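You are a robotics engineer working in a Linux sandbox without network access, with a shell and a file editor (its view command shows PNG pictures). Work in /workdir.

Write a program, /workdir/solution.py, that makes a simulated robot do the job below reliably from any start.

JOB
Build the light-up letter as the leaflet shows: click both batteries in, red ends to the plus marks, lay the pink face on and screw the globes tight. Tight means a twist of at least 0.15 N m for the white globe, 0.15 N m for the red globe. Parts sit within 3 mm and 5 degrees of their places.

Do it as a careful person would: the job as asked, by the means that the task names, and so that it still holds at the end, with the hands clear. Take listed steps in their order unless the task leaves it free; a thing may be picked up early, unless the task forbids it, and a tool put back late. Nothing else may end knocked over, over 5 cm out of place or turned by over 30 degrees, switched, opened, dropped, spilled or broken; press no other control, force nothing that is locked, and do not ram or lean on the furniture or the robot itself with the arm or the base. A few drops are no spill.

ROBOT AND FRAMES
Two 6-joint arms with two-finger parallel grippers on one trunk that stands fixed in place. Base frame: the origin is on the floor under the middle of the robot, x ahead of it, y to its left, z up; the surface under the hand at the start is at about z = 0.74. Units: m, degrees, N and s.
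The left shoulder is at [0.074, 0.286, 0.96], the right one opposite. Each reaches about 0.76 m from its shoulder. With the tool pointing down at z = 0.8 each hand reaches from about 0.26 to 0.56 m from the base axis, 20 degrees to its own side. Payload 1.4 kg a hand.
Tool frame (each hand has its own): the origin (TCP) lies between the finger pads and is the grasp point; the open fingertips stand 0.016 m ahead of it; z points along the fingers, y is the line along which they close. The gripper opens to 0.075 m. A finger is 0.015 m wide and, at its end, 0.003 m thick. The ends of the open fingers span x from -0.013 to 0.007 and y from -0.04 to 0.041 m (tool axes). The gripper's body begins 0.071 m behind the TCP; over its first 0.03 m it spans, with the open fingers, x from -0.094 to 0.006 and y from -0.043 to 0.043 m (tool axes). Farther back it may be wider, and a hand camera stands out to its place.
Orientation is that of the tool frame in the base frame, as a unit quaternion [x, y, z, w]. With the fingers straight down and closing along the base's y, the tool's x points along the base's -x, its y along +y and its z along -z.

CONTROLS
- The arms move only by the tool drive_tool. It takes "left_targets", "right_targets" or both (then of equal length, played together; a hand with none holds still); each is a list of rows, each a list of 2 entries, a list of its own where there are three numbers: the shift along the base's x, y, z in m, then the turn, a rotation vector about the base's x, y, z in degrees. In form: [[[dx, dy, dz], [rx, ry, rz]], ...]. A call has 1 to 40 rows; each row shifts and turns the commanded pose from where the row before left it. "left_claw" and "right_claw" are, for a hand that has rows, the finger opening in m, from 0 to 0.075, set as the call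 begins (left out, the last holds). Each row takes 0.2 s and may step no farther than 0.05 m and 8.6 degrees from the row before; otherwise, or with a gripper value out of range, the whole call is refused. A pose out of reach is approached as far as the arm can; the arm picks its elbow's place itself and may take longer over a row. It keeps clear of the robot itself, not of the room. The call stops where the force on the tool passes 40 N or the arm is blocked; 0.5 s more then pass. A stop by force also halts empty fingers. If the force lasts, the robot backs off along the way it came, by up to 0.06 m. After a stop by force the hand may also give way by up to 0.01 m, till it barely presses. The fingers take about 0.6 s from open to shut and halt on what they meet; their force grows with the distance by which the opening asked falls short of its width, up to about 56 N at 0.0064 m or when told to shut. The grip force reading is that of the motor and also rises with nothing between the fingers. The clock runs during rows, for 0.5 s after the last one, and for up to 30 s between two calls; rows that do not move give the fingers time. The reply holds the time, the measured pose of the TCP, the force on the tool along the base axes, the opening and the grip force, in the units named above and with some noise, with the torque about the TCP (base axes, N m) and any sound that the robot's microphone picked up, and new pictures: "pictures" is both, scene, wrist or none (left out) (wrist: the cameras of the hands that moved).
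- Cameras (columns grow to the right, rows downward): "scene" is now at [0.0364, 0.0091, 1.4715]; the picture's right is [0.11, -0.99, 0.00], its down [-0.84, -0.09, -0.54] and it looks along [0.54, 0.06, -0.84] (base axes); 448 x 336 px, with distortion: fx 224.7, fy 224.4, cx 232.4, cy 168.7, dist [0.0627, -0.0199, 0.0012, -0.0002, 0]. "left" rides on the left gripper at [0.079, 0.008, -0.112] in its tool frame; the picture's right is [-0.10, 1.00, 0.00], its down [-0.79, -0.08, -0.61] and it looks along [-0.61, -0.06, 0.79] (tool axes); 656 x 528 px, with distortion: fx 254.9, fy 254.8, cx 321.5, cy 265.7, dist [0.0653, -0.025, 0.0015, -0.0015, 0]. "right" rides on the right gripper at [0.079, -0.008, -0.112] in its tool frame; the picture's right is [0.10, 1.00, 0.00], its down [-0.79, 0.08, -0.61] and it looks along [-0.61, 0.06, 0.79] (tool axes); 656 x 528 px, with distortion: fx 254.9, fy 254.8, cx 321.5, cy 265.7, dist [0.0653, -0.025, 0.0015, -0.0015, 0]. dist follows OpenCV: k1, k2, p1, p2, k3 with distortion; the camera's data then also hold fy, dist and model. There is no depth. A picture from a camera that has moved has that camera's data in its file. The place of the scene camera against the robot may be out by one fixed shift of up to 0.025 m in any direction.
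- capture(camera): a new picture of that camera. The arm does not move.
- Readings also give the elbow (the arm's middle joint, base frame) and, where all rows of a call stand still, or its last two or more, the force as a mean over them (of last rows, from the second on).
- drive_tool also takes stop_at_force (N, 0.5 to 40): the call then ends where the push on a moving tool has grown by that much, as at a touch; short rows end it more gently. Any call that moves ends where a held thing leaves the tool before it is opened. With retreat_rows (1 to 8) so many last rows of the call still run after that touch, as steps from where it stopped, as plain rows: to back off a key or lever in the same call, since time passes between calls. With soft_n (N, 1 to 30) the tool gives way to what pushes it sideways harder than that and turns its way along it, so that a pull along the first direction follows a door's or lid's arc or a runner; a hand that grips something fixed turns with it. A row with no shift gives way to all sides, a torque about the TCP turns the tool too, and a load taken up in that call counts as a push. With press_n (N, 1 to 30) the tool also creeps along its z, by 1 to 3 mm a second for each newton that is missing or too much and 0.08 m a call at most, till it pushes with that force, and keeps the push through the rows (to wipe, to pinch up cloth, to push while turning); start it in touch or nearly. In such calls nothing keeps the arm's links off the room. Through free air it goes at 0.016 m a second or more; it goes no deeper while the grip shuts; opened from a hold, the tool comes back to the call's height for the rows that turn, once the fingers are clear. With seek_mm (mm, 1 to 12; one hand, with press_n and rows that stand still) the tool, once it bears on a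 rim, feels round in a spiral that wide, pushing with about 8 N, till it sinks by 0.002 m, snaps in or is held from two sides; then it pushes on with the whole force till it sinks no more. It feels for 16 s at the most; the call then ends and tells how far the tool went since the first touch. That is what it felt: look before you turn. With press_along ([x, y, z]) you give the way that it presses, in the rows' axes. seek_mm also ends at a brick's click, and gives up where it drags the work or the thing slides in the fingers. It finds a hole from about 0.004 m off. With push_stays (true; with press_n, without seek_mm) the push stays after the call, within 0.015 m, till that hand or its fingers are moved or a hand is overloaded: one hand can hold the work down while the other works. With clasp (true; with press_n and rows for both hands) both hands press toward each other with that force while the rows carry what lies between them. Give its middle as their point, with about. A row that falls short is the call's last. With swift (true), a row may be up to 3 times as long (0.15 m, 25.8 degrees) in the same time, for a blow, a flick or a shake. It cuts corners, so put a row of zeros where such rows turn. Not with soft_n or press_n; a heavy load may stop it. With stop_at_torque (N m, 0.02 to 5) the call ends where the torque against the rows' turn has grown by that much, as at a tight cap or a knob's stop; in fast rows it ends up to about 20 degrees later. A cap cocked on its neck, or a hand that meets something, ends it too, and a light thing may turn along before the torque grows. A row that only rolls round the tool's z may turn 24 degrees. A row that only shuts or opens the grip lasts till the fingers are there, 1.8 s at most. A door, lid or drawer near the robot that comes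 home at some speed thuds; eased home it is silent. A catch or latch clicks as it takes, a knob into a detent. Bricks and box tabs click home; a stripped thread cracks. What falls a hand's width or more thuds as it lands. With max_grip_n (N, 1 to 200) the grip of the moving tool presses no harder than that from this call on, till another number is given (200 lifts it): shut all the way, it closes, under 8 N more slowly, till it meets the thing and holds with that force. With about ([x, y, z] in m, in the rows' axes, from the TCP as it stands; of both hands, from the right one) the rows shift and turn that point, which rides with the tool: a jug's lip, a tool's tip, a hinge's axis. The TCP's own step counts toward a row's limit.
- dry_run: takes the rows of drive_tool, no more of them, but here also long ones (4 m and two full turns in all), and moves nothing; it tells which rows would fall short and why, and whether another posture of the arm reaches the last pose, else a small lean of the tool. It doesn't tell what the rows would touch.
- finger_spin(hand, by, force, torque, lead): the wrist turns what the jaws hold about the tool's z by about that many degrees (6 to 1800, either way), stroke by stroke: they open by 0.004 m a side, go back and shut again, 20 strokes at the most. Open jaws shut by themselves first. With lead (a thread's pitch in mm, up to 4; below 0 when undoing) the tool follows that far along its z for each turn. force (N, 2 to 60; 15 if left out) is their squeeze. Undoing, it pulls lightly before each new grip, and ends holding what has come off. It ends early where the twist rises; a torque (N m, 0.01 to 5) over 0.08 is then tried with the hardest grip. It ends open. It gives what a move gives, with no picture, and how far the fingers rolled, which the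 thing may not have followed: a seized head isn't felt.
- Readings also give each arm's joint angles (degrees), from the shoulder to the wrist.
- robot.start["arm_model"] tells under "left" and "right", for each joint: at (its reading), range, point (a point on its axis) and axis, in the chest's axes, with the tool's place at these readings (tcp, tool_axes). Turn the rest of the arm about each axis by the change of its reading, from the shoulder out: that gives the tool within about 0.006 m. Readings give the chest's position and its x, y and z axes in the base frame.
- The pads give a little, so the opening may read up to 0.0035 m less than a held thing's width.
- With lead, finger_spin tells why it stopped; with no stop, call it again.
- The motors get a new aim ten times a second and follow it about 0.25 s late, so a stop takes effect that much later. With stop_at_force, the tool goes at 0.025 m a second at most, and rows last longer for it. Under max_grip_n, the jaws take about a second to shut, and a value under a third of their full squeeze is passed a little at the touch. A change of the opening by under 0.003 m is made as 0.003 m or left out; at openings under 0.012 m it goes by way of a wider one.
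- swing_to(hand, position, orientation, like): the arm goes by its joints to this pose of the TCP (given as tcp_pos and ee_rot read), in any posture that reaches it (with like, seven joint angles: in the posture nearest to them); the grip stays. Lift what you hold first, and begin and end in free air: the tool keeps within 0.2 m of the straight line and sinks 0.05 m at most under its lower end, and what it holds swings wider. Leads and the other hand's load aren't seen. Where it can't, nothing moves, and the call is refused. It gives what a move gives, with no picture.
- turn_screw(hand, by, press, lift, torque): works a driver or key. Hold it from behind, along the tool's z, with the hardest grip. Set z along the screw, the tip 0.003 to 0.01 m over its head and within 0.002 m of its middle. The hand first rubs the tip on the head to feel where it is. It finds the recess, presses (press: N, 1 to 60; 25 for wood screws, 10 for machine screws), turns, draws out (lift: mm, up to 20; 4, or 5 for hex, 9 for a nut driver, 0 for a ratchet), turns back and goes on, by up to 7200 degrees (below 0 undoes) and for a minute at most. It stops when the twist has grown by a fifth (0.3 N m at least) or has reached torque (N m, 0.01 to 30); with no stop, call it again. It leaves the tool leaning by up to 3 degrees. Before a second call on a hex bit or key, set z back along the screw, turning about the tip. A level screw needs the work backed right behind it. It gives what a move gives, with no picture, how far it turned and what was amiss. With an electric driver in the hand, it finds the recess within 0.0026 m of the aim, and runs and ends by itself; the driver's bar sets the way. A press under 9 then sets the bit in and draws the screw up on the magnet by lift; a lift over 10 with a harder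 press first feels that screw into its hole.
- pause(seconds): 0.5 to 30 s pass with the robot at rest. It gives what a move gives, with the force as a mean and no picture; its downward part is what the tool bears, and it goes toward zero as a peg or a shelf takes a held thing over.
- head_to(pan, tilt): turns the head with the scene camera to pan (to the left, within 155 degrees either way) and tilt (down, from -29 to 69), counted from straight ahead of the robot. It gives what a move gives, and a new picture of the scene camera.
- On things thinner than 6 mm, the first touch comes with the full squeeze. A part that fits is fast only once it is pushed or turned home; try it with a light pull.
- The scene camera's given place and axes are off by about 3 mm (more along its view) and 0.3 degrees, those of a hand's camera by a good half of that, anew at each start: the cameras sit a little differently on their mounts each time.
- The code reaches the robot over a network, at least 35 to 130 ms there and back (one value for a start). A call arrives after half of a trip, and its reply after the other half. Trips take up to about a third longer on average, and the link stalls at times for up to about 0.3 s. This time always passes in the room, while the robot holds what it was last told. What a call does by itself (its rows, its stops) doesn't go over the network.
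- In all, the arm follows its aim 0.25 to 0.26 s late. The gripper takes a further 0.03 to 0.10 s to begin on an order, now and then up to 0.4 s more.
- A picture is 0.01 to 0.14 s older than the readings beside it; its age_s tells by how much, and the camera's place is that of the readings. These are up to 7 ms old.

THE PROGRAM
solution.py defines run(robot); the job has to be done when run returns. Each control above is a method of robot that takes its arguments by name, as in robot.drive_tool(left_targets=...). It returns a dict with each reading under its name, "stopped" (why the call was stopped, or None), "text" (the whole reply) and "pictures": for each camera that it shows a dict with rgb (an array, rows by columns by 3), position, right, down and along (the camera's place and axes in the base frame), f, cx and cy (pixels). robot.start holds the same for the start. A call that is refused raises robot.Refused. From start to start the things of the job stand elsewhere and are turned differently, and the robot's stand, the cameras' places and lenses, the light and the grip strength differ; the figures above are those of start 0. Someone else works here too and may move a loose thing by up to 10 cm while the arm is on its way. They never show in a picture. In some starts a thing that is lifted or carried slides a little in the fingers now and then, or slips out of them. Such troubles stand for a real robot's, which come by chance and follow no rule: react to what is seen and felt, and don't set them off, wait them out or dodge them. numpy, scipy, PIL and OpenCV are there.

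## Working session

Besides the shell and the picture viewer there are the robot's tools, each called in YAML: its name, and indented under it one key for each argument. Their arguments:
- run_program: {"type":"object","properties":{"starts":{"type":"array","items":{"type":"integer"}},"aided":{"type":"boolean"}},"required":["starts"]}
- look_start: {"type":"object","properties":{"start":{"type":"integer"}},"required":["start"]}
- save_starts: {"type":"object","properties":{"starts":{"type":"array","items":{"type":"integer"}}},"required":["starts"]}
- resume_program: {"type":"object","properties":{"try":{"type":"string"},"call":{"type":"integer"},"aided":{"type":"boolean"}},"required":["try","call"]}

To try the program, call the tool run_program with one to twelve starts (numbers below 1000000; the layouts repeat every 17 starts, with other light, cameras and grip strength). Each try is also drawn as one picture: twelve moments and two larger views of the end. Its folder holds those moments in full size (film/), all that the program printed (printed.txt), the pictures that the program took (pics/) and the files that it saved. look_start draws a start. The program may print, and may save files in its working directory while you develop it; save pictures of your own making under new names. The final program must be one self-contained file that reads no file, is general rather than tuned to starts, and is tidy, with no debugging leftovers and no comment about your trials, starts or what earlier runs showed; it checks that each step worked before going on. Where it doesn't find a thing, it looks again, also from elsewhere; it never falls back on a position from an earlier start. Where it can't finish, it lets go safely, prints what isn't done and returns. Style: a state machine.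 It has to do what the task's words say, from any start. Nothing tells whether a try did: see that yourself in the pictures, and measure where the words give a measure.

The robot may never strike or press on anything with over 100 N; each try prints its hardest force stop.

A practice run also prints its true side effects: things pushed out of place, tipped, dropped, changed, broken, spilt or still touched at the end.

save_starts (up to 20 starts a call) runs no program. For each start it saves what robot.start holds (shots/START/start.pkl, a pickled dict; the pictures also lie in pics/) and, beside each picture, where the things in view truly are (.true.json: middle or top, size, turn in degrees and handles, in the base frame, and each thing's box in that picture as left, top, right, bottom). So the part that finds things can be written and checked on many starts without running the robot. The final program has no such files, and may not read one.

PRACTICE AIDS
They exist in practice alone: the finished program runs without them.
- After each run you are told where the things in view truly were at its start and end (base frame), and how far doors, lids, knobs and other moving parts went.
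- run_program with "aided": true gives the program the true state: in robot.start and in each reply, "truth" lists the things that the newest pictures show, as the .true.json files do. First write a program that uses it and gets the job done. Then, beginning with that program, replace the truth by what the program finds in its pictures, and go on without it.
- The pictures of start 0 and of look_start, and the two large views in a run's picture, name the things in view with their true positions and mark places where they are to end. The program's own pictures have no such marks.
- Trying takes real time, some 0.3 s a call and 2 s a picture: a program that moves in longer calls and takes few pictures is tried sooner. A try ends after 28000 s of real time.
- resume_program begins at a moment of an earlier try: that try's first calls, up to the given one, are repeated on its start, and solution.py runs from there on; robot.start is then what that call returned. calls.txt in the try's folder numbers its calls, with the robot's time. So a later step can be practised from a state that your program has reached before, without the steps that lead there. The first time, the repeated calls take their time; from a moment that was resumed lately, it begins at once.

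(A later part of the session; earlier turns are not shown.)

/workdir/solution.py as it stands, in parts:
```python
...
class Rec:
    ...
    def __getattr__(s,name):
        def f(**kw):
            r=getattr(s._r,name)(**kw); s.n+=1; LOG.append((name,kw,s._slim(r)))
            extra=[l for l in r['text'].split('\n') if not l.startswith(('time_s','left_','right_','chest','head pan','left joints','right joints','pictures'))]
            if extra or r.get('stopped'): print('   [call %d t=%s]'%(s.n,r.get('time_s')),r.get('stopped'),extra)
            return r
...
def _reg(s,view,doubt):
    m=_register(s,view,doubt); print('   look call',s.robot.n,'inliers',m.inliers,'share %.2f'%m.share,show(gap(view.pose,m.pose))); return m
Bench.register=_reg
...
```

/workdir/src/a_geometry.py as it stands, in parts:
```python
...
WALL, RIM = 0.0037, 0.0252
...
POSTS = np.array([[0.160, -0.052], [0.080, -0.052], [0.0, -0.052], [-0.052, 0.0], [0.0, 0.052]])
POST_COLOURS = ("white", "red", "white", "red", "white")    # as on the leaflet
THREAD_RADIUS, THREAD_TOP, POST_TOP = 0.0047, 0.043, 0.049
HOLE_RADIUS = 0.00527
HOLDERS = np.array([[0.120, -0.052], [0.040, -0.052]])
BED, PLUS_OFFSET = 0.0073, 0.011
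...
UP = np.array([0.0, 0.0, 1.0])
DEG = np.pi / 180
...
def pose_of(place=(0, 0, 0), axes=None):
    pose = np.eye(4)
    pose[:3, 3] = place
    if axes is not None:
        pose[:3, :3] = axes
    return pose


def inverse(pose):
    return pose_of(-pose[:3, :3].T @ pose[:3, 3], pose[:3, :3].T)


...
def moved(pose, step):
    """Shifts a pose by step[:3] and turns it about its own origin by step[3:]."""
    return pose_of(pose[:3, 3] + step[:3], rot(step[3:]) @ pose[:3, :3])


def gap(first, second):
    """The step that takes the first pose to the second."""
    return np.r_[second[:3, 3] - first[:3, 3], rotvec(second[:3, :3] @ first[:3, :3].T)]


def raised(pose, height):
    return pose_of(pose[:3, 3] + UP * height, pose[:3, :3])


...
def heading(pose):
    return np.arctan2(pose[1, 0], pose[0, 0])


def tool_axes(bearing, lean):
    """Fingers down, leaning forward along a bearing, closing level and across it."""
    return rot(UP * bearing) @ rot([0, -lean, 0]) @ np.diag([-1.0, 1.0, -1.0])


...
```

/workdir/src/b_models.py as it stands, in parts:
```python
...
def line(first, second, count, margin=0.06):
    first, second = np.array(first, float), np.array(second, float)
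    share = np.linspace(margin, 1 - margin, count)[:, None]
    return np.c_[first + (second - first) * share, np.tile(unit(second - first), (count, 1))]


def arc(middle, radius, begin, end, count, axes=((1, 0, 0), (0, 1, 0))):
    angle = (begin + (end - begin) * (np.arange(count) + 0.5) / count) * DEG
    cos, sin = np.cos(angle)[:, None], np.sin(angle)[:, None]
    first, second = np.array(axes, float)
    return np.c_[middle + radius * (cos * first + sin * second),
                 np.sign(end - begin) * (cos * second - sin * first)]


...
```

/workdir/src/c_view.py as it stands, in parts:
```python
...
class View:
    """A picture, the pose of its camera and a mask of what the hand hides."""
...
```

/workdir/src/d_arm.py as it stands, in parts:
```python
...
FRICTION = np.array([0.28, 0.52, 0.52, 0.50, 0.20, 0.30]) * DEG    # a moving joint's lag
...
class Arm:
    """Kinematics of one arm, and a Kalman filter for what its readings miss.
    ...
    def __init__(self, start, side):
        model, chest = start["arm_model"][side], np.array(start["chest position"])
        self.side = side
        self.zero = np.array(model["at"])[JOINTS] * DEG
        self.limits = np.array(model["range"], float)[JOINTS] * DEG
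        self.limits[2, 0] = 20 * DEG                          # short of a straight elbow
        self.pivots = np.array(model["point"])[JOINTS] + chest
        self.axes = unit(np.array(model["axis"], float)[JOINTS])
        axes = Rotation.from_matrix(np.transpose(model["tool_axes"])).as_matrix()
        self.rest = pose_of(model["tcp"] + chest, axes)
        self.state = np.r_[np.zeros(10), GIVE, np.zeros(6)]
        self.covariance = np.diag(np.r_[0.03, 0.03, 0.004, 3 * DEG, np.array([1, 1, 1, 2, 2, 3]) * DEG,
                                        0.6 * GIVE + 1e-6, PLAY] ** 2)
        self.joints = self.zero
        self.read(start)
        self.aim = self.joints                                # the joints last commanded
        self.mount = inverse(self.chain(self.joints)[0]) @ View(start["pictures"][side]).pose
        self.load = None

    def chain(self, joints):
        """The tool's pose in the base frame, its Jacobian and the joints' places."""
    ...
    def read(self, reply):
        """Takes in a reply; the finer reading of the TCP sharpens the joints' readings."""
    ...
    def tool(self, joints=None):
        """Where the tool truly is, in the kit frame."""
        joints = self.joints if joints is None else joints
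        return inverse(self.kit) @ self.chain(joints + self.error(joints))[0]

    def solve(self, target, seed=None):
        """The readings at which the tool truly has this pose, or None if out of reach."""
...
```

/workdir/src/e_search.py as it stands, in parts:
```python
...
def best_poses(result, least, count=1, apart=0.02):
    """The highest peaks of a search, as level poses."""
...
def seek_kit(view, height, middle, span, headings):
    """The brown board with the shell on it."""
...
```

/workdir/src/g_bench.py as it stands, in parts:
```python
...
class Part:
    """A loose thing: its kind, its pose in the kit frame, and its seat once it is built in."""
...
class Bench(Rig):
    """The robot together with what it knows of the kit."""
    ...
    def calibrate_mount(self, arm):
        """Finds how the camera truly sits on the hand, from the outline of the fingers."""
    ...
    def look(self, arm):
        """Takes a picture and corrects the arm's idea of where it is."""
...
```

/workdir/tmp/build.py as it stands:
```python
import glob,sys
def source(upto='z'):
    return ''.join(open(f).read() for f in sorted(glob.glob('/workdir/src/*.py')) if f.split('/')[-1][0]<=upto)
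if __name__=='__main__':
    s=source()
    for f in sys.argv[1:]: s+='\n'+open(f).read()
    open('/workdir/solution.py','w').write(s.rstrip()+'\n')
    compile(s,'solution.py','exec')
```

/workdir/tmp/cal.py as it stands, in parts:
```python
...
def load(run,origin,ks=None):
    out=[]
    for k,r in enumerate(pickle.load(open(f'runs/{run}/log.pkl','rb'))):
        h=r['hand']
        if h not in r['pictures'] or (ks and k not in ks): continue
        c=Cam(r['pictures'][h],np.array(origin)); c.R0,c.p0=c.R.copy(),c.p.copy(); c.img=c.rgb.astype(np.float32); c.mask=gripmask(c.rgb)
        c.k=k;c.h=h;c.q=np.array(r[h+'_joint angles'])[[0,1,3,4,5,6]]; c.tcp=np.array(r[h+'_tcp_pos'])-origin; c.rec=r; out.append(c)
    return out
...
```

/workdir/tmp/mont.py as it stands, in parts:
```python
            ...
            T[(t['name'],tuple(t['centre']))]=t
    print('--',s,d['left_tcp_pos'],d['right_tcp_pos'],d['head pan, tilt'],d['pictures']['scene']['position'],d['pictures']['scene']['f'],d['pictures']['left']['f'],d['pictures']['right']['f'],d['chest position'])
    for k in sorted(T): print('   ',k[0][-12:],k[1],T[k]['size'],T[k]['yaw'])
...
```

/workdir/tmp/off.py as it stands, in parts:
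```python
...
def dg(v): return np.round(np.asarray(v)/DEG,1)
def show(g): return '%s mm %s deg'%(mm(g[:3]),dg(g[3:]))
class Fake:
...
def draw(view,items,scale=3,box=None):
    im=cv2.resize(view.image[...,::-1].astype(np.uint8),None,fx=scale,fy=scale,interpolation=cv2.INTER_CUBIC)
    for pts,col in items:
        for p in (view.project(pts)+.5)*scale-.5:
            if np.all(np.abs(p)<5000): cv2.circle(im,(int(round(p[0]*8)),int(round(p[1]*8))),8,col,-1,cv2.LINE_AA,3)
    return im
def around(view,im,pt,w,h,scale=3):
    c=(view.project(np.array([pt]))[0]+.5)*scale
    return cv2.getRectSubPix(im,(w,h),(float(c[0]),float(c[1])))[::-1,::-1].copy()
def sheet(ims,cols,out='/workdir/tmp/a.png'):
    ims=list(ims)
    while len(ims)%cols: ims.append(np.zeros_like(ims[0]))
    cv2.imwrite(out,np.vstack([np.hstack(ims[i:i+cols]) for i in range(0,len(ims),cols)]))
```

```bash
cd /workdir && cat > tmp/t5.py <<'EOF'
from off import *
V={}
for r,i,s,d,n in pickle.load(open('tmp/views.pkl','rb')):
    v=View.__new__(View); v.__dict__=d; V[(r[:3],i)]=v
if __name__=='__main__':
  ims=[]
  for key,k in((('004',10),1),(('004',10),0),(('004',13),1),(('004',8),2),(('004',9),4),(('004',11),0)):
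    v=V[key]; p=np.r_[POSTS[k],0]; it=[]
    for z,r,c in((RIM,.008,(0,255,0)),(.043,.0047,(0,0,255)),(.049,.002,(255,0,0))): it.append((arc(p+UP*z,r,0,360,24)[:,:3],c))
    ims.append(around(v,draw(v,it,6),p+UP*.032,500,500,6))
  sheet(ims,3)
  ims=[]
  for key,k in((('004',8),0),(('004',8),1),(('004',10),0),(('004',13),0),(('004',4),1),(('004',5),0)):
    v=V[key]; p=np.r_[HOLDERS[k],0]; it=[]
    for sx in(-1,1):
        for z,c in((BED,(0,255,0)),(.020,(255,255,0))): it.append((line(p+[sx*.027,-.008,z],p+[sx*.027,.008,z],9,0)[:,:3],c))
        for sy in(-1,1): it.append((p+np.array([[sx*.018+dx,sy*dy,.017] for dx in(-.003,.003) for dy in(.007,.010)]),(0,255,255)))
    ims.append(around(v,draw(v,it,4),p+UP*.01,560,440,4))
  sheet(ims,3,'tmp/b.png')
EOF
python3 tmp/t5.py
```

```text
(no output)
```

View /workdir/tmp/a.png

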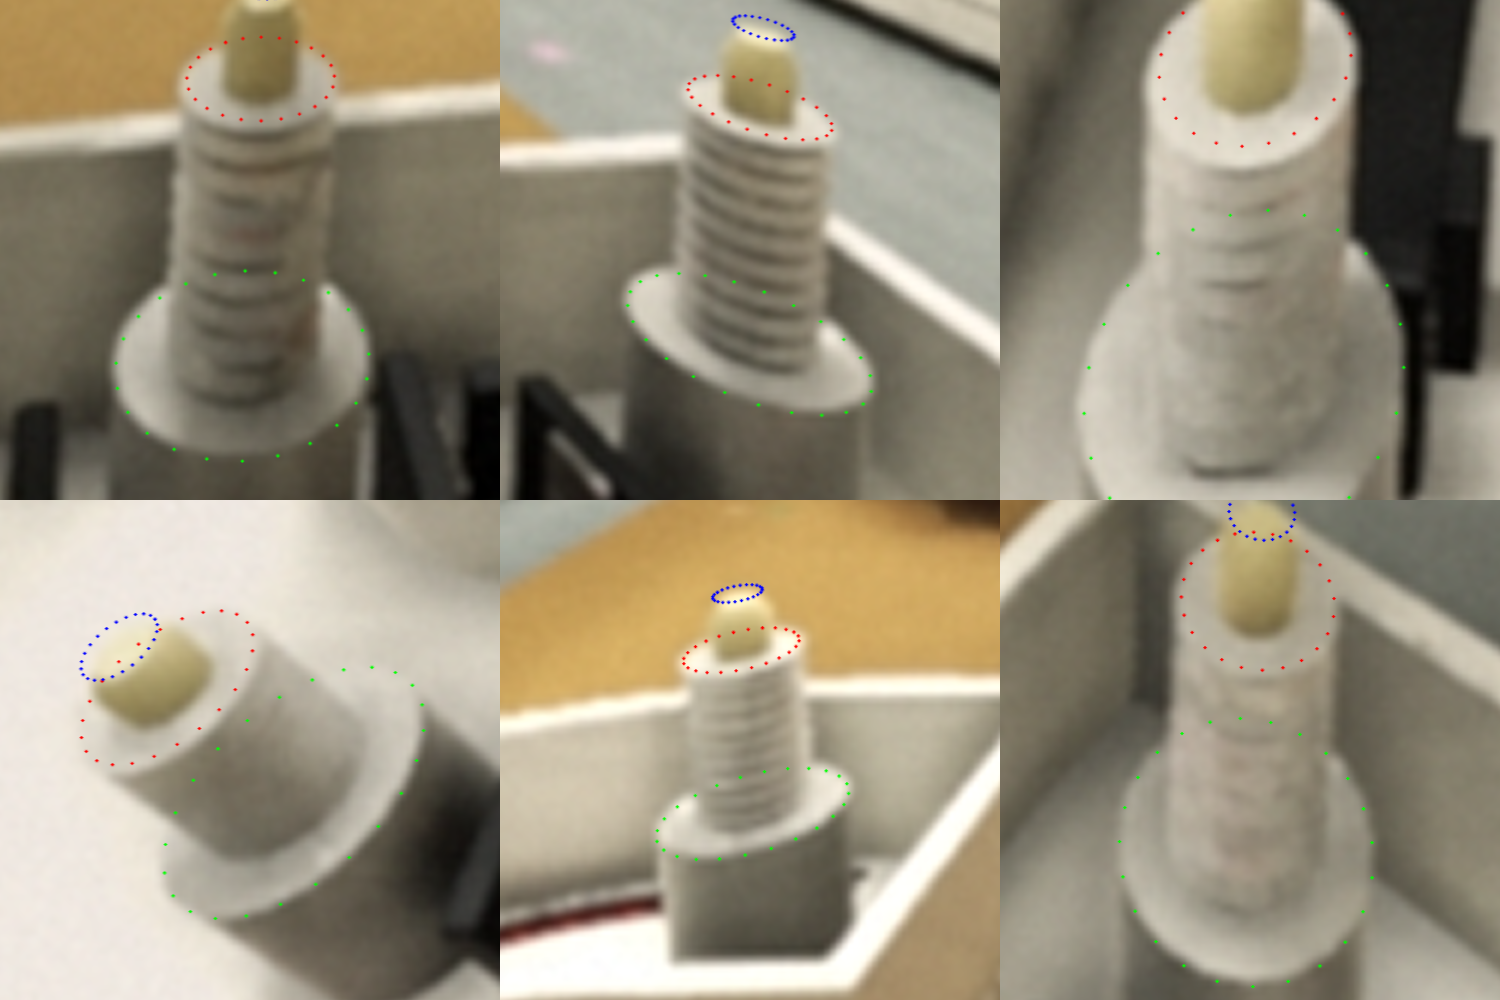

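View /workdir/tmp/b.png

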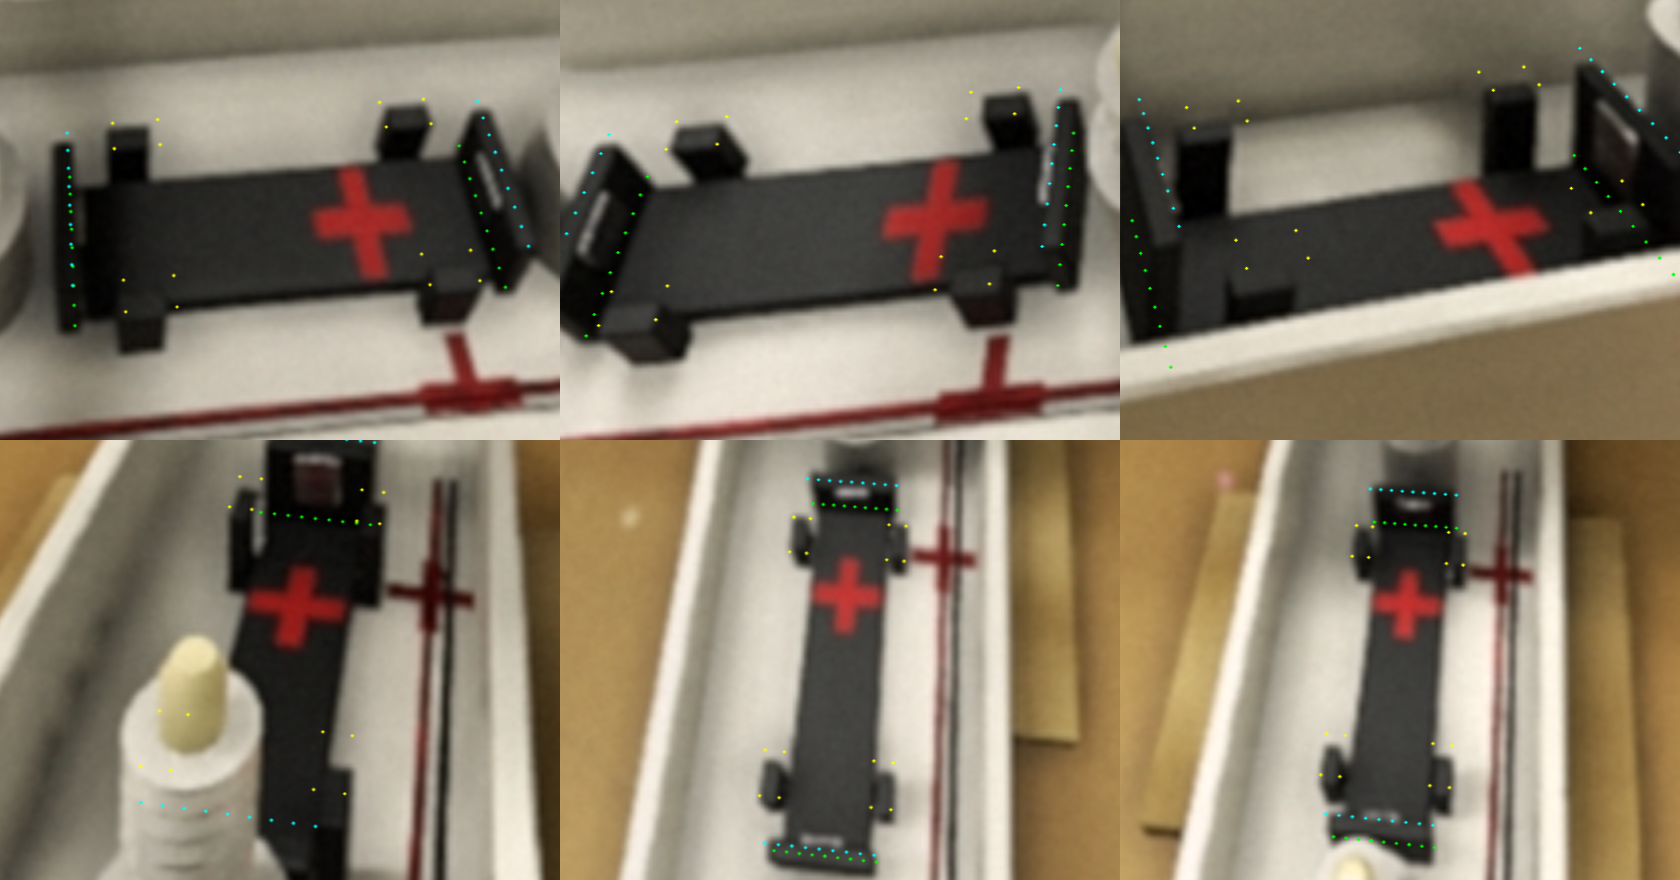

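```bash
cd /workdir && python3 - <<'EOF'
import re
p='src/a_geometry.py'; s=open(p).read()
s=s.replace("THREAD_RADIUS, THREAD_TOP, POST_TOP = 0.0047,","THREAD_RADIUS, THREAD_TOP, POST_TOP = 0.005,")
open(p,'w').write(s)
p='src/d_arm.py'; s=open(p).read()
s=s.replace("""        self.aim = self.joints                                # the joints last commanded
""","""        self.aim = self.joints                                # the joints last commanded
        self.lag, self.bias = FRICTION.copy(), np.zeros(6)    # what a command has to make up for
""")
open(p,'w').write(s)
EOF
cat > src/f_rig.py <<'EOF'
# ---------------------------------------------------------------- moving

class Setback(Exception):
    """A step did not work out."""


class Rig:
    """The robot, driven in joint space through its Cartesian rows."""

    def __init__(self, robot):
        self.robot, self.reply = robot, robot.start
        self.arms = {side: Arm(robot.start, side) for side in ("left", "right")}

    def take(self, reply):
        self.reply = reply
        for arm in self.arms.values():
            arm.read(reply)
        return reply

    def play(self, arm, track, width=None, look=False, **options):
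        """Commands these joint angles, one to a row.  Gives the reason of a stop, if any."""
        rows, pose = [], arm.chain(arm.aim)[0]
        for joints in track:
            following = arm.chain(joints)[0]
            step, pose = gap(pose, following), following
            parts = int(max(np.linalg.norm(step[:3]) / 0.045, np.linalg.norm(step[3:]) / (8 * DEG))) + 1
            rows += [[(step[:3] / parts).tolist(), (step[3:] / parts / DEG).tolist()]] * parts
        if width is not None:
            options[arm.side + "_claw"] = float(width)
        for begin in range(0, len(rows), 40):
            options[arm.side + "_targets"] = rows[begin:begin + 40]
            if look and begin + 40 >= len(rows):
                options["pictures"] = "wrist"
            reply = self.take(self.robot.drive_tool(**options))
            if reply["stopped"] or "out of reach" in reply["text"]:
                arm.aim = arm.joints
                return reply["stopped"] or "out of reach"
        arm.aim = np.array(track[-1])
        return None

    def track(self, arm, targets, pace=0.03, turn=7 * DEG):
        """The joint angles along straight lines from where the arm is through these poses."""
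        joints, pose, track = arm.joints, arm.tool(), []
        for target in targets:
            step = gap(pose, target)
            count = int(max(np.linalg.norm(step[:3]) / pace, np.linalg.norm(step[3:]) / turn)) + 1
            leg, last = [], joints
            for k in range(1, count + 1):
                leg.append(arm.solve(moved(pose, step * k / count), last))
                last = last if leg[-1] is None else leg[-1]
            if leg[-1] is None:
                raise Setback("a pose is out of reach")
            track += [angles for angles in leg if angles is not None]
            joints, pose = leg[-1], target
        return track

    @staticmethod
    def led(arm, track):
        """The commands that take the joints along a track against their friction."""
        way = np.clip((arm.aim - arm.bias - arm.joints) / arm.lag, -1, 1)
        commands, last = [], arm.joints
        for joints in track:
            moving = np.abs(joints - last) > 0.03 * DEG
            way = np.where(moving, np.sign(joints - last), way)
            last = np.where(moving, joints, last)
            commands.append(joints + arm.bias + way * arm.lag)
        return commands

    def move(self, arm, *targets, width=None, pace=0.03, look=False, **options):
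        stop = self.play(arm, self.led(arm, self.track(arm, targets, pace)), width, look, **options)
        if stop:
            raise Setback("the arm was stopped: " + str(stop))

    @staticmethod
    def wiggle(joints, size=1.0, count=8):
        """A dying swing of every joint, which leaves it in the middle of its friction."""
        sway = FRICTION * np.array([2.6, 1.9, -1.9, 1.9, 3.0, 3.0]) * size
        return [joints + sway * (-1) ** k * (1 - k / count) for k in range(count + 1)]
EOF
cat > tmp/dev.py <<'EOF'


import pickle as _pickle, time as _time, os as _os
np.set_printoptions(precision=4,suppress=True,linewidth=200)
LOG=[]
def mm(v): return np.round(np.asarray(v)*1e3,1)
def dg(v): return np.round(np.asarray(v)/DEG,1)
def show(g): return '%s mm %s deg'%(mm(g[:3]),dg(g[3:]))
class Rec:
    def __init__(s,robot): s._r=robot; s.start=robot.start; s.Refused=robot.Refused; s.n=0; s.truth=robot.start.get('truth'); LOG.append(('start',{},s._slim(robot.start),0))
    def _slim(s,r):
        d=dict(r); d['pictures']={c:dict(p,rgb=cv2.imencode('.png',np.asarray(p['rgb']),[cv2.IMWRITE_PNG_COMPRESSION,1])[1]) for c,p in (r.get('pictures') or {}).items()}; return d
    def __getattr__(s,name):
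        def f(**kw):
            r=getattr(s._r,name)(**kw); s.n+=1; LOG.append((name,kw,s._slim(r),s.n))
            if r.get('truth'): s.truth=r['truth']
            extra=[l for l in r['text'].split('\n') if ('reach' in l or not l.startswith(('time_s','left_','right_','chest','head pan','left joints','right joints','pictures'))) and l]
            if extra or r.get('stopped'): print('   [call %d t=%s]'%(s.n,r.get('time_s')),r.get('stopped'),extra)
            return r
        return f
def dump(): _pickle.dump(LOG,open('log.pkl','wb'))
_register=Bench.register
def _reg(s,view,doubt):
    m=_register(s,view,doubt); print('   look call',s.robot.n,'inliers',m.inliers,'share %.2f'%m.share,show(gap(view.pose,m.pose))); return m
Bench.register=_reg
def checkpoint(b,tag=''):
    d={'n':b.robot.n,'arms':{k:dict(a.__dict__,load=b.parts.index(a.load) if a.load else None) for k,a in b.arms.items()},'parts':[dict(p.__dict__) for p in b.parts],'plus':b.plus_ends}
    _pickle.dump(d,open('state_%d.pkl'%b.robot.n,'wb')); print('CHECKPOINT',tag,b.robot.n)
def restore(robot,path):
    d=_pickle.load(open(path,'rb')); b=Bench.__new__(Bench); b.robot=Rec(robot); b.robot.n=d['n']; b.reply=robot.start; b.plus_ends=d['plus']; b.parts=[]; b.arms={}
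    for x in d['parts']: p=Part.__new__(Part); p.__dict__=x; b.parts.append(p)
    for k,x in d['arms'].items():
        a=Arm.__new__(Arm); a.__dict__=x; b.arms[k]=a
        if a.load is not None: a.load=b.parts[a.load]
    b.take(robot.start); return b
def start_up(robot,sides=('right','left')):
    b=Bench(Rec(robot))
    for a in b.arms.values(): b.calibrate_mount(a)
    v=View(robot.start['pictures']['scene']); K=best_poses(seek_kit(v,.749,np.array([.42,0]),(.25,.35),np.arange(-40,41,4)*DEG),0)[0]
    for a in b.arms.values(): a.state[:4]=np.r_[K[:3,3],heading(K)]
    b.plus_ends=[1,1]
    b.parts=[Part('face',pose_of([0,.255,.010]))]+[Part('cell',pose_of([-.033,y,.011])) for y in(-.165,-.22)]+[Part(k,pose_of([x,y,.021])) for k,x,y in(('white',.067,-.165),('white',.067,-.235),('white',.137,-.27),('red',.067,-.305),('red',.137,-.2))]
    for a in b.arms.values(): park(b,a)
    for side in sides[::-1]:
        a=b.arms[side]; sg=1 if side=='right' else -1
        for p,be,le in(([0.02,-.08*sg,.2],10,15),([0.03,-.03*sg,.13],60,25),([0.05,-.05*sg,.11],0,25)):
            b.move(a,pose_of(p,tool_axes(be*sg*DEG,le*DEG)),look=True); b.look(a)
        print(side,a.state[:4],dg(a.state[4:10]))
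        if side!=sides[0]: park(b,a)
    return b
def park(b,a):
    sg=1 if a.side=='left' else -1
    t=a.tool(); b.move(a,raised(t,max(0,.16-t[2,3])),inverse(a.kit)@pose_of([.33,.42*sg,.97],tool_axes(0,10*DEG)))
def truth(b,*names):
    T=b.robot.truth or []
    sh=[t for t in (b.robot.start.get('truth') or [])+T if 'shell' in t['name']]
    if sh: truth.o=np.array(sh[-1]['centre'])-[.0515,0,.024]
    for t in T:
        if any(n in t['name'] for n in names): print('      truth',t['name'],mm(np.array(t['centre'])-getattr(truth,'o',0)),'yaw',t['yaw'],'tilt',t['tilt'],{k:v for k,v in t.items() if k not in('name','centre','yaw','tilt','size','box','foot_top_z')})
def run(robot):
    try: main(robot)
    finally: dump()
EOF
cat > tmp/x2.py <<'EOF'
def main(robot):
    print(_os.getcwd(), _os.path.exists('/workdir/runs/006_start11/log.pkl'))
    b=start_up(robot,('right',)); a=b.arms['right']
    checkpoint(b)
    rng=np.random.default_rng(0)
    for p,be,le in(([0.0,-.165,.09],0,10),([0.12,-.052,.09],0,15),([0.19,-.2,.12],10,25)):
        T=pose_of(p,tool_axes(be*DEG,le*DEG))
        for d in ([0,0,0],[0,0,-20],[0,0,-22],[2,0,-22],[2,2,-22],[0,0,-22],[0,0,-22],[0,0,0],[0,0,0],[0,0,-10],[0,0,-10]):
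            G=moved(T,np.r_[np.array(d)/1e3,0,0,0]); tr=b.track(a,[G],.01 if any(d) else .03); c=b.led(a,tr); q0=a.joints
            b.play(a,c); j1=a.joints; e1=gap(G,a.tool())
            b.take(b.robot.pause(seconds=1))
            print(d,'way',np.round((c[-1]-tr[-1])/a.lag).astype(int),'dq',np.round((tr[-1]-q0)/DEG,2),'res',np.round((j1-tr[-1])/DEG,2),'later',np.round((a.joints-j1)/DEG,2),mm(e1[:3]))
EOF
python3 tmp/build.py tmp/dev.py tmp/x2.py
```

```text
(no output)
```

run_program:
  starts: [11]
  aided: true

```text
start 11: the program ran to its end; ended at 99 s after 71 calls; force stops 0; side effects: none; picture: runs/007_start11/film.png
truly, at the start (base frame, m): marquee letter face middle [0.346, 0.265, 0.763], turned 0.0 degrees; battery middle [0.262, -0.155, 0.76], turned 0.0 degrees; battery middle [0.262, -0.21, 0.76], turned 0.0 degrees; white globe middle [0.362, -0.155, 0.768], turned -90.0 degrees; red globe middle [0.362, -0.295, 0.768], turned -90.0 degrees; white globe middle [0.362, -0.225, 0.768], turned -90.0 degrees; red globe middle [0.432, -0.19, 0.768], turned -90.0 degrees; white globe middle [0.432, -0.26, 0.768], turned -90.0 degrees; marquee letter shell middle [0.346, 0.01, 0.773], turned 0.0 degrees; marquee letter work board middle [0.347, 0.01, 0.75], turned -90.0 degrees; marquee letter leaflet middle [0.679, 0.08, 0.873], turned -80.0 degrees
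truly, at the end (base frame, m): marquee letter face middle [0.346, 0.265, 0.763], turned 0.0 degrees; battery middle [0.262, -0.155, 0.76], turned 0.0 degrees; battery middle [0.262, -0.21, 0.76], turned 0.0 degrees; white globe middle [0.362, -0.155, 0.768], turned -90.0 degrees; red globe middle [0.362, -0.295, 0.768], turned -90.0 degrees; white globe middle [0.362, -0.225, 0.768], turned -90.0 degrees; red globe middle [0.432, -0.19, 0.768], turned -90.0 degrees; white globe middle [0.432, -0.26, 0.768], turned -90.0 degrees; marquee letter shell middle [0.346, 0.01, 0.773], turned 0.0 degrees; marquee letter work board middle [0.347, 0.01, 0.75], turned -90.0 degrees; marquee letter leaflet middle [0.679, 0.08, 0.873], turned -80.0 degrees; lanyard peg middle [0.33, 0.727, 0.772], turned -90.0 degrees; lanyard peg middle [0.38, 0.727, 0.772], turned -90.0 degrees; drying block middle [0.355, 0.752, 0.748], turned -90.0 degrees
 way [1 1 1 1 1 1] dq [ 0.16  0.29  0.06 -0.01  0.03  0.12] res [ 0.16 -0.1   0.44  0.32  0.36  0.08] later [-0.01  0.11  0.04  0.04 -0.1  -0.11] [-3.  -1.9 -1.3]
[0, 0, -10] way [-1  1  1 -1 -1  1] dq [-0.14  0.75  0.61 -2.21 -0.27  0.03] res [-0.23  0.3   0.23  0.07 -0.04  0.08] later [ 0.06 -0.06  0.01 -0.01  0.12 -0.  ] [-0.8 -2.6 -3.2]
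[0, 0, -10] way [ 1 -1 -1 -1 -1 -1] dq [ 0.18 -0.24 -0.24 -0.06 -0.08 -0.08] res [ 0.03  0.02 -0.35 -0.32 -0.23 -0.52] later [-0.07  0.07 -0.02 -0.01 -0.01  0.  ] [2.1 2.3 1.5]
[0, 0, 0] way [-1 -1  1 -1 -1 -1] dq [-20.89 -12.39  12.74 -12.53  -6.27 -30.  ] res [-0.59 -0.06  0.39 -0.26 -0.24 -0.4 ] later [ 0.08  0.02  0.09 -0.11  0.11 -0.  ] [ 0.  -4.3 -1.3]
[0, 0, -20] way [ 1  1  1 -1  1  1] dq [ 0.5   1.7   1.87 -3.62  0.13  0.4 ] res [-0.13  0.1   0.44 -0.27 -0.02 -0.21] later [ 0.   -0.01 -0.    0.    0.   -0.  ] [-1.3 -1.5 -2.6]
[0, 0, -22] way [ 1  1 -1 -1  1  1] dq [ 0.13  0.09 -0.22 -0.13  0.02  0.21] res [ 0.    0.41 -0.6   0.21 -0.03 -0.2 ] later [ 0.09  0.01 -0.18 -0.28  0.01 -0.  ] [ 1.8  0.5 -0.2]
[2, 0, -22] way [-1 -1  1  1  1  1] dq [-0.16 -0.04  0.17  0.29 -0.    0.14] res [-0.15 -0.01  0.11  0.52  0.31  0.16] later [ 0.03  0.03  0.01 -0.01 -0.01  0.  ] [-2.2 -2.6 -1. ]
[2, 2, -22] way [ 1  1 -1 -1 -1  1] dq [ 0.39  0.09 -0.29 -0.44 -0.18  0.08] res [-0.    0.21 -0.19 -0.35 -0.11  0.02] later [ 0.01 -0.01 -0.    0.   -0.    0.  ] [ 2.   0.9 -0.2]
[0, 0, -22] way [-1 -1  1  1  1 -1] dq [-0.2  -0.68  0.97  0.05  0.03 -0.2 ] res [-0.22 -0.28  0.95 -0.16 -0.03 -0.51] later [ 0.01  0.08  0.08 -0.01  0.1   0.1 ] [-3.8 -3.1 -2.5]
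[0, 0, -22] way [ 1  1 -1  1 -1  1] dq [ 0.22  0.2  -1.02  0.17 -0.07  0.4 ] res [ 0.03  0.26 -0.3   0.33 -0.25 -0.2 ] later [ 0.04 -0.06  0.01 -0.01  0.02 -0.01] [-0.3  0.8 -0.8]
[0, 0, 0] way [-1 -1 -1  1  1  1] dq [-0.07 -2.04 -2.28  4.08  0.22  0.21] res [-0.29 -0.07 -0.11 -0.07 -0.04  0.1 ] later [ 0.05  0.07 -0.03 -0.01  0.02 -0.  ] [ 1.5 -1.7  1.2]
[0, 0, 0] way [ 1 -1  1  1  1 -1] dq [ 0.23  0.    0.14  0.07  0.02 -0.09] res [ 0.12 -0.19  0.34  0.2   0.16 -0.1 ] later [-0.04  0.04  0.03  0.01 -0.09 -0.  ] [-2.5 -0.3 -0.5]
[0, 0, -10] way [-1  1  1 -1 -1  1] dq [-0.08  0.95  0.85 -2.22 -0.07  0.1 ] res [-0.27  0.26 -0.02 -0.05 -0.05  0.  ] later [ 0.03  0.02  0.01  0.    0.03 -0.01] [ 0.4 -1.9 -1.8]
[0, 0, -10] way [ 1 -1  1  1 -1  1] dq [ 0.24 -0.28  0.01  0.05  0.02  0.01] res [ 0.05  0.19  0.05  0.61 -0.02 -0.01] later [-0.    0.02 -0.05  0.04  0.   -0.  ] [-3.1 -0.4 -2.3]
```

```bash
cd /workdir && cat runs/007_start11/printed.txt
```

```text
/workdir/runs/007_start11 True
   look call 3 inliers 357 share 0.96 [-6.8  2.1  3.3] mm [2.7 0.3 0.1] deg
   look call 4 inliers 413 share 0.99 [ 2.6 -1.2  0.1] mm [-0.1 -0.3  0. ] deg
   look call 5 inliers 278 share 0.96 [-0.7  0.4 -0. ] mm [0.3 0.2 0.5] deg
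right [0.2965 0.0165 0.7488 0.0015] [-0.2 -0.3 -0.3 -0.9 -2.4 -0.1]
CHECKPOINT  5
[0, 0, 0] way [-1 -1  1  1 -1 -1] dq [-15.16 -11.13  18.77   2.14 -12.31 -12.36] res [ 0.14  0.07  0.15  0.26  0.32 -0.14] later [-0.01  0.01 -0.   -0.01  0.01  0.1 ] [-1.4 -2.  -0.9]
[0, 0, -20] way [-1  1  1 -1 -1 -1] dq [-0.14  2.62  1.98 -5.07 -0.62 -0.14] res [ 0.07  0.24  0.32 -0.2   0.2   0.04] later [-0.01 -0.06 -0.    0.07  0.01  0.  ] [-1.6 -1.1 -2.2]
[0, 0, -22] way [-1  1 -1 -1 -1 -1] dq [-0.06  0.1  -0.12 -0.36 -0.21 -0.04] res [-0.06  0.37 -0.6  -0.04  0.02 -0.06] later [ 0.06  0.07 -0.02 -0.1   0.07  0.01] [3.1 1.4 0.4]
[2, 0, -22] way [-1 -1  1  1 -1 -1] dq [-0.2  -0.12  0.2   0.22 -0.12 -0.14] res [ 0.04 -0.25  0.26  0.32  0.05 -0.07] later [-0.03  0.   -0.   -0.    0.06  0.01] [-2.2 -1.3  0.3]
[2, 2, -22] way [ 1  1 -1 -1 -1  1] dq [ 0.32  0.45 -0.52 -0.22 -0.06  0.39] res [ 0.14  0.36 -0.67  0.02  0.08  0.21] later [ 0.13 -0.02 -0.01  0.   -0.02  0.1 ] [2.9 2.5 0.6]
[0, 0, -22] way [-1 -1  1 -1 -1 -1] dq [-0.4  -0.85  1.37 -0.2  -0.08 -0.44] res [-0.1  -0.03  0.01 -0.02 -0.01 -0.15] later [ 0.07  0.02  0.01 -0.01  0.12  0.1 ] [ 0.3 -0.4  0.1]
[0, 0, -22] way [ 1 -1  1  1 -1  1] dq [ 0.03  0.01 -0.02  0.03 -0.11  0.06] res [ 0.2  -0.31  0.25  0.79  0.09  0.15] later [-0.01  0.   -0.01 -0.01  0.   -0.  ] [-4.  -1.5  0.6]
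[0, 0, 0] way [-1 -1 -1  1 -1 -1] dq [-0.19 -2.67 -2.57  4.51 -0.09 -0.15] res [-0.12 -0.25 -0.24 -0.01  0.1   0.04] later [ 0.1   0.01  0.   -0.01  0.    0.  ] [2.3 0.4 2. ]
[0, 0, 0] way [-1  1  1  1 -1 -1] dq [ 0.03  0.23  0.23  0.02 -0.1  -0.04] res [0.14 0.25 0.49 0.21 0.03 0.04] later [-0.11 -0.    0.01  0.01 -0.1  -0.  ] [-4.3 -1.8 -2.9]
[0, 0, -10] way [-1  1  1 -1  1 -1] dq [-0.03  1.05  0.61 -2.63  0.07 -0.03] res [-0.04  0.64  0.12 -0.33  0.01  0.04] later [-0.03 -0.08  0.02  0.    0.02 -0.1 ] [-0.6 -0.6 -3.3]
[0, 0, -10] way [ 1 -1 -1  1 -1  1] dq [ 0.07 -0.57 -0.14  0.32 -0.03  0.06] res [ 0.29  0.45 -0.58  0.37 -0.21  0.15] later [ 0.02  0.01 -0.   -0.01  0.09  0.  ] [0.  2.5 0. ]
[0, 0, 0] way [ 1  1 -1  1  1  1] dq [  5.22  26.79 -43.61  12.61   3.86   4.82] res [ 0.2   0.38 -0.28  0.52  0.04  0.38] later [-0.03 -0.08  0.04 -0.08 -0.09 -0.  ] [-2.   0.6 -1.7]
[0, 0, -20] way [-1  1  1 -1  1 -1] dq [-0.16  1.29  2.33 -4.12  0.04 -0.38] res [-0.05  0.09  0.65 -0.3   0.16 -0.02] later [-0.08  0.08 -0.07  0.04 -0.11 -0.  ] [-1.7 -2.3 -3.4]
[0, 0, -22] way [ 1  1 -1 -1 -1 -1] dq [ 0.13  0.01 -0.39 -0.1  -0.06  0.02] res [ 0.14  0.12 -0.33 -0.24 -0.13 -0.32] later [ 0.01  0.   -0.   -0.    0.09  0.  ] [1.2 2.5 0.6]
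[2, 0, -22] way [-1  1 -1  1 -1  1] dq [-0.31  0.21 -0.25  0.47  0.    0.17] res [-0.29  0.42 -0.63  0.43 -0.31 -0.07] later [ 0.02 -0.03 -0.01  0.01  0.09  0.  ] [ 1.5 -0.6 -0.5]
[2, 2, -22] way [ 1 -1  1 -1  1  1] dq [ 0.47 -0.13  0.18 -0.2   0.26  0.27] res [-0.   -0.18  0.44 -0.37  0.05  0.02] later [-0.02  0.06 -0.01  0.01 -0.09 -0.  ] [-0.4 -0.4 -0.5]
[0, 0, -22] way [-1 -1  1 -1  1 -1] dq [-0.03 -0.47  0.62 -0.1   0.03 -0.07] res [-0.24  0.02  0.24 -0.36 -0.04 -0.22] later [ 0.09  0.04 -0.04  0.03  0.1  -0.  ] [ 1.1 -1.5 -1. ]
[0, 0, -22] way [ 1 -1 -1  1 -1  1] dq [ 0.15 -0.05 -0.19  0.33 -0.06  0.22] res [ 0.15 -0.16 -0.3   0.19 -0.03  0.08] later [-0.03  0.08 -0.02 -0.01  0.01 -0.  ] [0.3 1.9 2.4]
[0, 0, 0] way [-1 -1 -1  1 -1 -1] dq [-0.12 -1.7  -1.95  3.87  0.02 -0.08] res [-0.18 -0.37 -0.03 -0.07 -0.02 -0.12] later [ 0.02  0.07 -0.03  0.09 -0.01  0.  ] [ 1.8 -0.4  2.9]
[0, 0, 0] way [1 1 1 1 1 1] dq [ 0.16  0.29  0.06 -0.01  0.03  0.12] res [ 0.16 -0.1   0.44  0.32  0.36  0.08] later [-0.01  0.11  0.04  0.04 -0.1  -0.11] [-3.  -1.9 -1.3]
[0, 0, -10] way [-1  1  1 -1 -1  1] dq [-0.14  0.75  0.61 -2.21 -0.27  0.03] res [-0.23  0.3   0.23  0.07 -0.04  0.08] later [ 0.06 -0.06  0.01 -0.01  0.12 -0.  ] [-0.8 -2.6 -3.2]
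[0, 0, -10] way [ 1 -1 -1 -1 -1 -1] dq [ 0.18 -0.24 -0.24 -0.06 -0.08 -0.08] res [ 0.03  0.02 -0.35 -0.32 -0.23 -0.52] later [-0.07  0.07 -0.02 -0.01 -0.01  0.  ] [2.1 2.3 1.5]
[0, 0, 0] way [-1 -1  1 -1 -1 -1] dq [-20.89 -12.39  12.74 -12.53  -6.27 -30.  ] res [-0.59 -0.06  0.39 -0.26 -0.24 -0.4 ] later [ 0.08  0.02  0.09 -0.11  0.11 -0.  ] [ 0.  -4.3 -1.3]
[0, 0, -20] way [ 1  1  1 -1  1  1] dq [ 0.5   1.7   1.87 -3.62  0.13  0.4 ] res [-0.13  0.1   0.44 -0.27 -0.02 -0.21] later [ 0.   -0.01 -0.    0.    0.   -0.  ] [-1.3 -1.5 -2.6]
[0, 0, -22] way [ 1  1 -1 -1  1  1] dq [ 0.13  0.09 -0.22 -0.13  0.02  0.21] res [ 0.    0.41 -0.6   0.21 -0.03 -0.2 ] later [ 0.09  0.01 -0.18 -0.28  0.01 -0.  ] [ 1.8  0.5 -0.2]
[2, 0, -22] way [-1 -1  1  1  1  1] dq [-0.16 -0.04  0.17  0.29 -0.    0.14] res [-0.15 -0.01  0.11  0.52  0.31  0.16] later [ 0.03  0.03  0.01 -0.01 -0.01  0.  ] [-2.2 -2.6 -1. ]
[2, 2, -22] way [ 1  1 -1 -1 -1  1] dq [ 0.39  0.09 -0.29 -0.44 -0.18  0.08] res [-0.    0.21 -0.19 -0.35 -0.11  0.02] later [ 0.01 -0.01 -0.    0.   -0.    0.  ] [ 2.   0.9 -0.2]
[0, 0, -22] way [-1 -1  1  1  1 -1] dq [-0.2  -0.68  0.97  0.05  0.03 -0.2 ] res [-0.22 -0.28  0.95 -0.16 -0.03 -0.51] later [ 0.01  0.08  0.08 -0.01  0.1   0.1 ] [-3.8 -3.1 -2.5]
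[0, 0, -22] way [ 1  1 -1  1 -1  1] dq [ 0.22  0.2  -1.02  0.17 -0.07  0.4 ] res [ 0.03  0.26 -0.3   0.33 -0.25 -0.2 ] later [ 0.04 -0.06  0.01 -0.01  0.02 -0.01] [-0.3  0.8 -0.8]
[0, 0, 0] way [-1 -1 -1  1  1  1] dq [-0.07 -2.04 -2.28  4.08  0.22  0.21] res [-0.29 -0.07 -0.11 -0.07 -0.04  0.1 ] later [ 0.05  0.07 -0.03 -0.01  0.02 -0.  ] [ 1.5 -1.7  1.2]
[0, 0, 0] way [ 1 -1  1  1  1 -1] dq [ 0.23  0.    0.14  0.07  0.02 -0.09] res [ 0.12 -0.19  0.34  0.2   0.16 -0.1 ] later [-0.04  0.04  0.03  0.01 -0.09 -0.  ] [-2.5 -0.3 -0.5]
[0, 0, -10] way [-1  1  1 -1 -1  1] dq [-0.08  0.95  0.85 -2.22 -0.07  0.1 ] res [-0.27  0.26 -0.02 -0.05 -0.05  0.  ] later [ 0.03  0.02  0.01  0.    0.03 -0.01] [ 0.4 -1.9 -1.8]
[0, 0, -10] way [ 1 -1  1  1 -1  1] dq [ 0.24 -0.28  0.01  0.05  0.02  0.01] res [ 0.05  0.19  0.05  0.61 -0.02 -0.01] later [-0.    0.02 -0.05  0.04  0.   -0.  ] [-3.1 -0.4 -2.3]
```

```bash
cd /workdir && cat > tmp/x3.py <<'EOF'
def main(robot):
    b=restore(robot,'/workdir/runs/007_start11/state_5.pkl'); a=b.arms['right']
    for p,be,le in(([0.0,-.165,.12],0,10),([0.19,-.3,.12],0,30)):
        T=pose_of(p,tool_axes(be*DEG,le*DEG)); tr=b.track(a,[T]); q=tr[-1]; b.play(a,tr+b.wiggle(q))
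        print('wiggled',np.round((a.joints-q)/DEG,2))
        S=np.array([1,1,-1,1,1,1])*DEG
        c=0
        for st in [.15]*9+[-.15]*16:
            c+=st; b.play(a,[q+S*c]); print('step %.2f'%c,np.round((a.joints-q)/S,2),'lag',np.round(c-(a.joints-q)/S,2))
        for v in (.1,.2,.4,.8,1.6):
            for sg in (1,-1):
                n=int(round(3.2/v)); tr=[q+S*(c+sg*v*(k+1)) for k in range(n)]; c+=sg*v*n
                b.play(a,tr); print('ramp',v*sg,'lag',np.round(c-(a.joints-q)/S,2))
EOF
python3 tmp/build.py tmp/dev.py tmp/x3.py
```

```text
(no output)
```

resume_program:
  try: "007_start11"
  call: 5
  aided: true

```text
start 11: the program ran to its end; ended at 125 s after 72 calls; force stops 0; side effects: none; picture: runs/008_start11/film.png
truly, at the start (base frame, m): marquee letter face middle [0.346, 0.265, 0.763], turned 0.0 degrees; battery middle [0.262, -0.155, 0.76], turned 0.0 degrees; battery middle [0.262, -0.21, 0.76], turned 0.0 degrees; white globe middle [0.362, -0.155, 0.768], turned -90.0 degrees; red globe middle [0.362, -0.295, 0.768], turned -90.0 degrees; white globe middle [0.362, -0.225, 0.768], turned -90.0 degrees; red globe middle [0.432, -0.19, 0.768], turned -90.0 degrees; white globe middle [0.432, -0.26, 0.768], turned -90.0 degrees; marquee letter shell middle [0.346, 0.01, 0.773], turned 0.0 degrees; marquee letter work board middle [0.347, 0.01, 0.75], turned -90.0 degrees; marquee letter leaflet middle [0.679, 0.08, 0.873], turned -80.0 degrees
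truly, at the end (base frame, m): marquee letter face middle [0.346, 0.265, 0.763], turned 0.0 degrees; battery middle [0.262, -0.155, 0.76], turned 0.0 degrees; battery middle [0.262, -0.21, 0.76], turned 0.0 degrees; white globe middle [0.362, -0.155, 0.768], turned -90.0 degrees; red globe middle [0.362, -0.295, 0.768], turned -90.0 degrees; white globe middle [0.362, -0.225, 0.768], turned -90.0 degrees; red globe middle [0.432, -0.19, 0.768], turned -90.0 degrees; white globe middle [0.432, -0.26, 0.768], turned -90.0 degrees; marquee letter shell middle [0.346, 0.01, 0.773], turned 0.0 degrees; marquee letter work board middle [0.347, 0.01, 0.75], turned -90.0 degrees; lanyard peg middle [0.33, 0.727, 0.772], turned -90.0 degrees; lanyard peg middle [0.38, 0.727, 0.772], turned -90.0 degrees; drying block middle [0.355, 0.752, 0.748], turned -90.0 degrees; marquee letter leaflet middle [0.679, 0.08, 0.873], turned -80.0 degrees
3  0.03 -0.02] lag [0.13 0.23 0.34 0.43 0.27 0.32]
step 0.45 [0.18 0.1  0.29 0.37 0.02 0.08] lag [0.27 0.35 0.16 0.08 0.43 0.37]
step 0.60 [0.35 0.08 0.3  0.37 0.03 0.08] lag [0.25 0.52 0.3  0.23 0.57 0.52]
step 0.75 [0.69 0.31 0.47 0.58 0.72 0.48] lag [0.06 0.44 0.28 0.17 0.03 0.27]
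step 0.90 [0.77 0.31 0.49 0.57 0.73 0.58] lag [0.13 0.59 0.41 0.33 0.17 0.32]
step 1.05 [0.92 0.31 0.49 0.57 0.75 0.77] lag [0.13 0.74 0.56 0.48 0.3  0.28]
step 1.20 [1.02 0.56 0.6  0.78 0.65 0.77] lag [0.18 0.64 0.6  0.42 0.55 0.43]
step 1.35 [1.16 0.98 1.27 1.36 1.23 1.18] lag [ 0.19  0.37  0.08 -0.01  0.12  0.17]
step 1.20 [1.28 0.95 1.25 1.38 1.32 1.18] lag [-0.08  0.25 -0.05 -0.18 -0.12  0.02]
step 1.05 [1.03 0.94 1.61 1.54 1.34 1.28] lag [ 0.02  0.11 -0.56 -0.49 -0.29 -0.23]
step 0.90 [1.05 1.01 1.6  1.57 1.24 1.18] lag [-0.15 -0.11 -0.7  -0.67 -0.34 -0.28]
step 0.75 [1.   1.   1.5  1.47 1.22 1.08] lag [-0.25 -0.25 -0.75 -0.72 -0.47 -0.33]
step 0.60 [0.91 0.91 0.56 0.59 1.11 0.68] lag [-0.31 -0.31  0.04  0.01 -0.51 -0.08]
step 0.45 [0.57 0.84 0.53 0.6  0.63 0.68] lag [-0.12 -0.39 -0.08 -0.15 -0.18 -0.23]
step 0.30 [0.61 0.84 0.47 0.57 0.75 0.67] lag [-0.31 -0.54 -0.17 -0.27 -0.45 -0.37]
step 0.15 [0.36 0.83 0.49 0.56 0.63 0.48] lag [-0.21 -0.68 -0.34 -0.41 -0.48 -0.33]
step -0.00 [ 0.35  0.36  0.08 -0.04  0.53  0.08] lag [-0.35 -0.36 -0.08  0.04 -0.53 -0.08]
step -0.15 [ 0.21  0.31  0.09 -0.03  0.51 -0.02] lag [-0.36 -0.46 -0.24 -0.12 -0.66 -0.13]
step -0.30 [-0.14  0.03  0.06 -0.02  0.03 -0.02] lag [-0.16 -0.33 -0.36 -0.28 -0.33 -0.28]
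step -0.45 [-0.26  0.12  0.07 -0.02  0.04 -0.12] lag [-0.19 -0.57 -0.52 -0.43 -0.49 -0.33]
step -0.60 [-0.26  0.04 -0.14 -0.22  0.04 -0.52] lag [-0.34 -0.64 -0.46 -0.38 -0.64 -0.08]
step -0.75 [-0.52 -0.02 -0.16 -0.22 -0.28 -0.62] lag [-0.23 -0.73 -0.59 -0.53 -0.47 -0.13]
step -0.90 [-0.61 -0.01 -0.15 -0.23 -0.38 -0.62] lag [-0.29 -0.89 -0.75 -0.67 -0.52 -0.28]
step -1.05 [-0.73 -0.58 -0.95 -1.1  -0.57 -1.02] lag [-0.32 -0.47 -0.1   0.05 -0.48 -0.03]
ramp 0.1 lag [-0.    0.18 -0.13 -0.04  0.01  0.07]
ramp -0.1 lag [-0.21 -0.64 -0.16 -0.11 -0.38 -0.23]
ramp 0.2 lag [-0.11  0.25  0.35  0.48  0.12  0.07]
ramp -0.2 lag [-0.23 -0.49 -0.22 -0.22 -0.37 -0.13]
ramp 0.4 lag [0.26 0.12 0.05 0.3  0.43 0.27]
ramp -0.4 lag [-0.24 -0.76 -0.54 -0.42 -0.37 -0.23]
ramp 0.8 lag [0.21 0.05 0.16 0.48 0.31 0.27]
ramp -0.8 lag [-0.18 -0.38  0.17  0.29 -0.49 -0.03]
ramp 1.6 lag [0.2  0.26 0.16 0.28 0.31 0.47]
ramp -1.6 lag [-0.4  -0.38 -0.35 -0.7  -0.69 -0.33]
```

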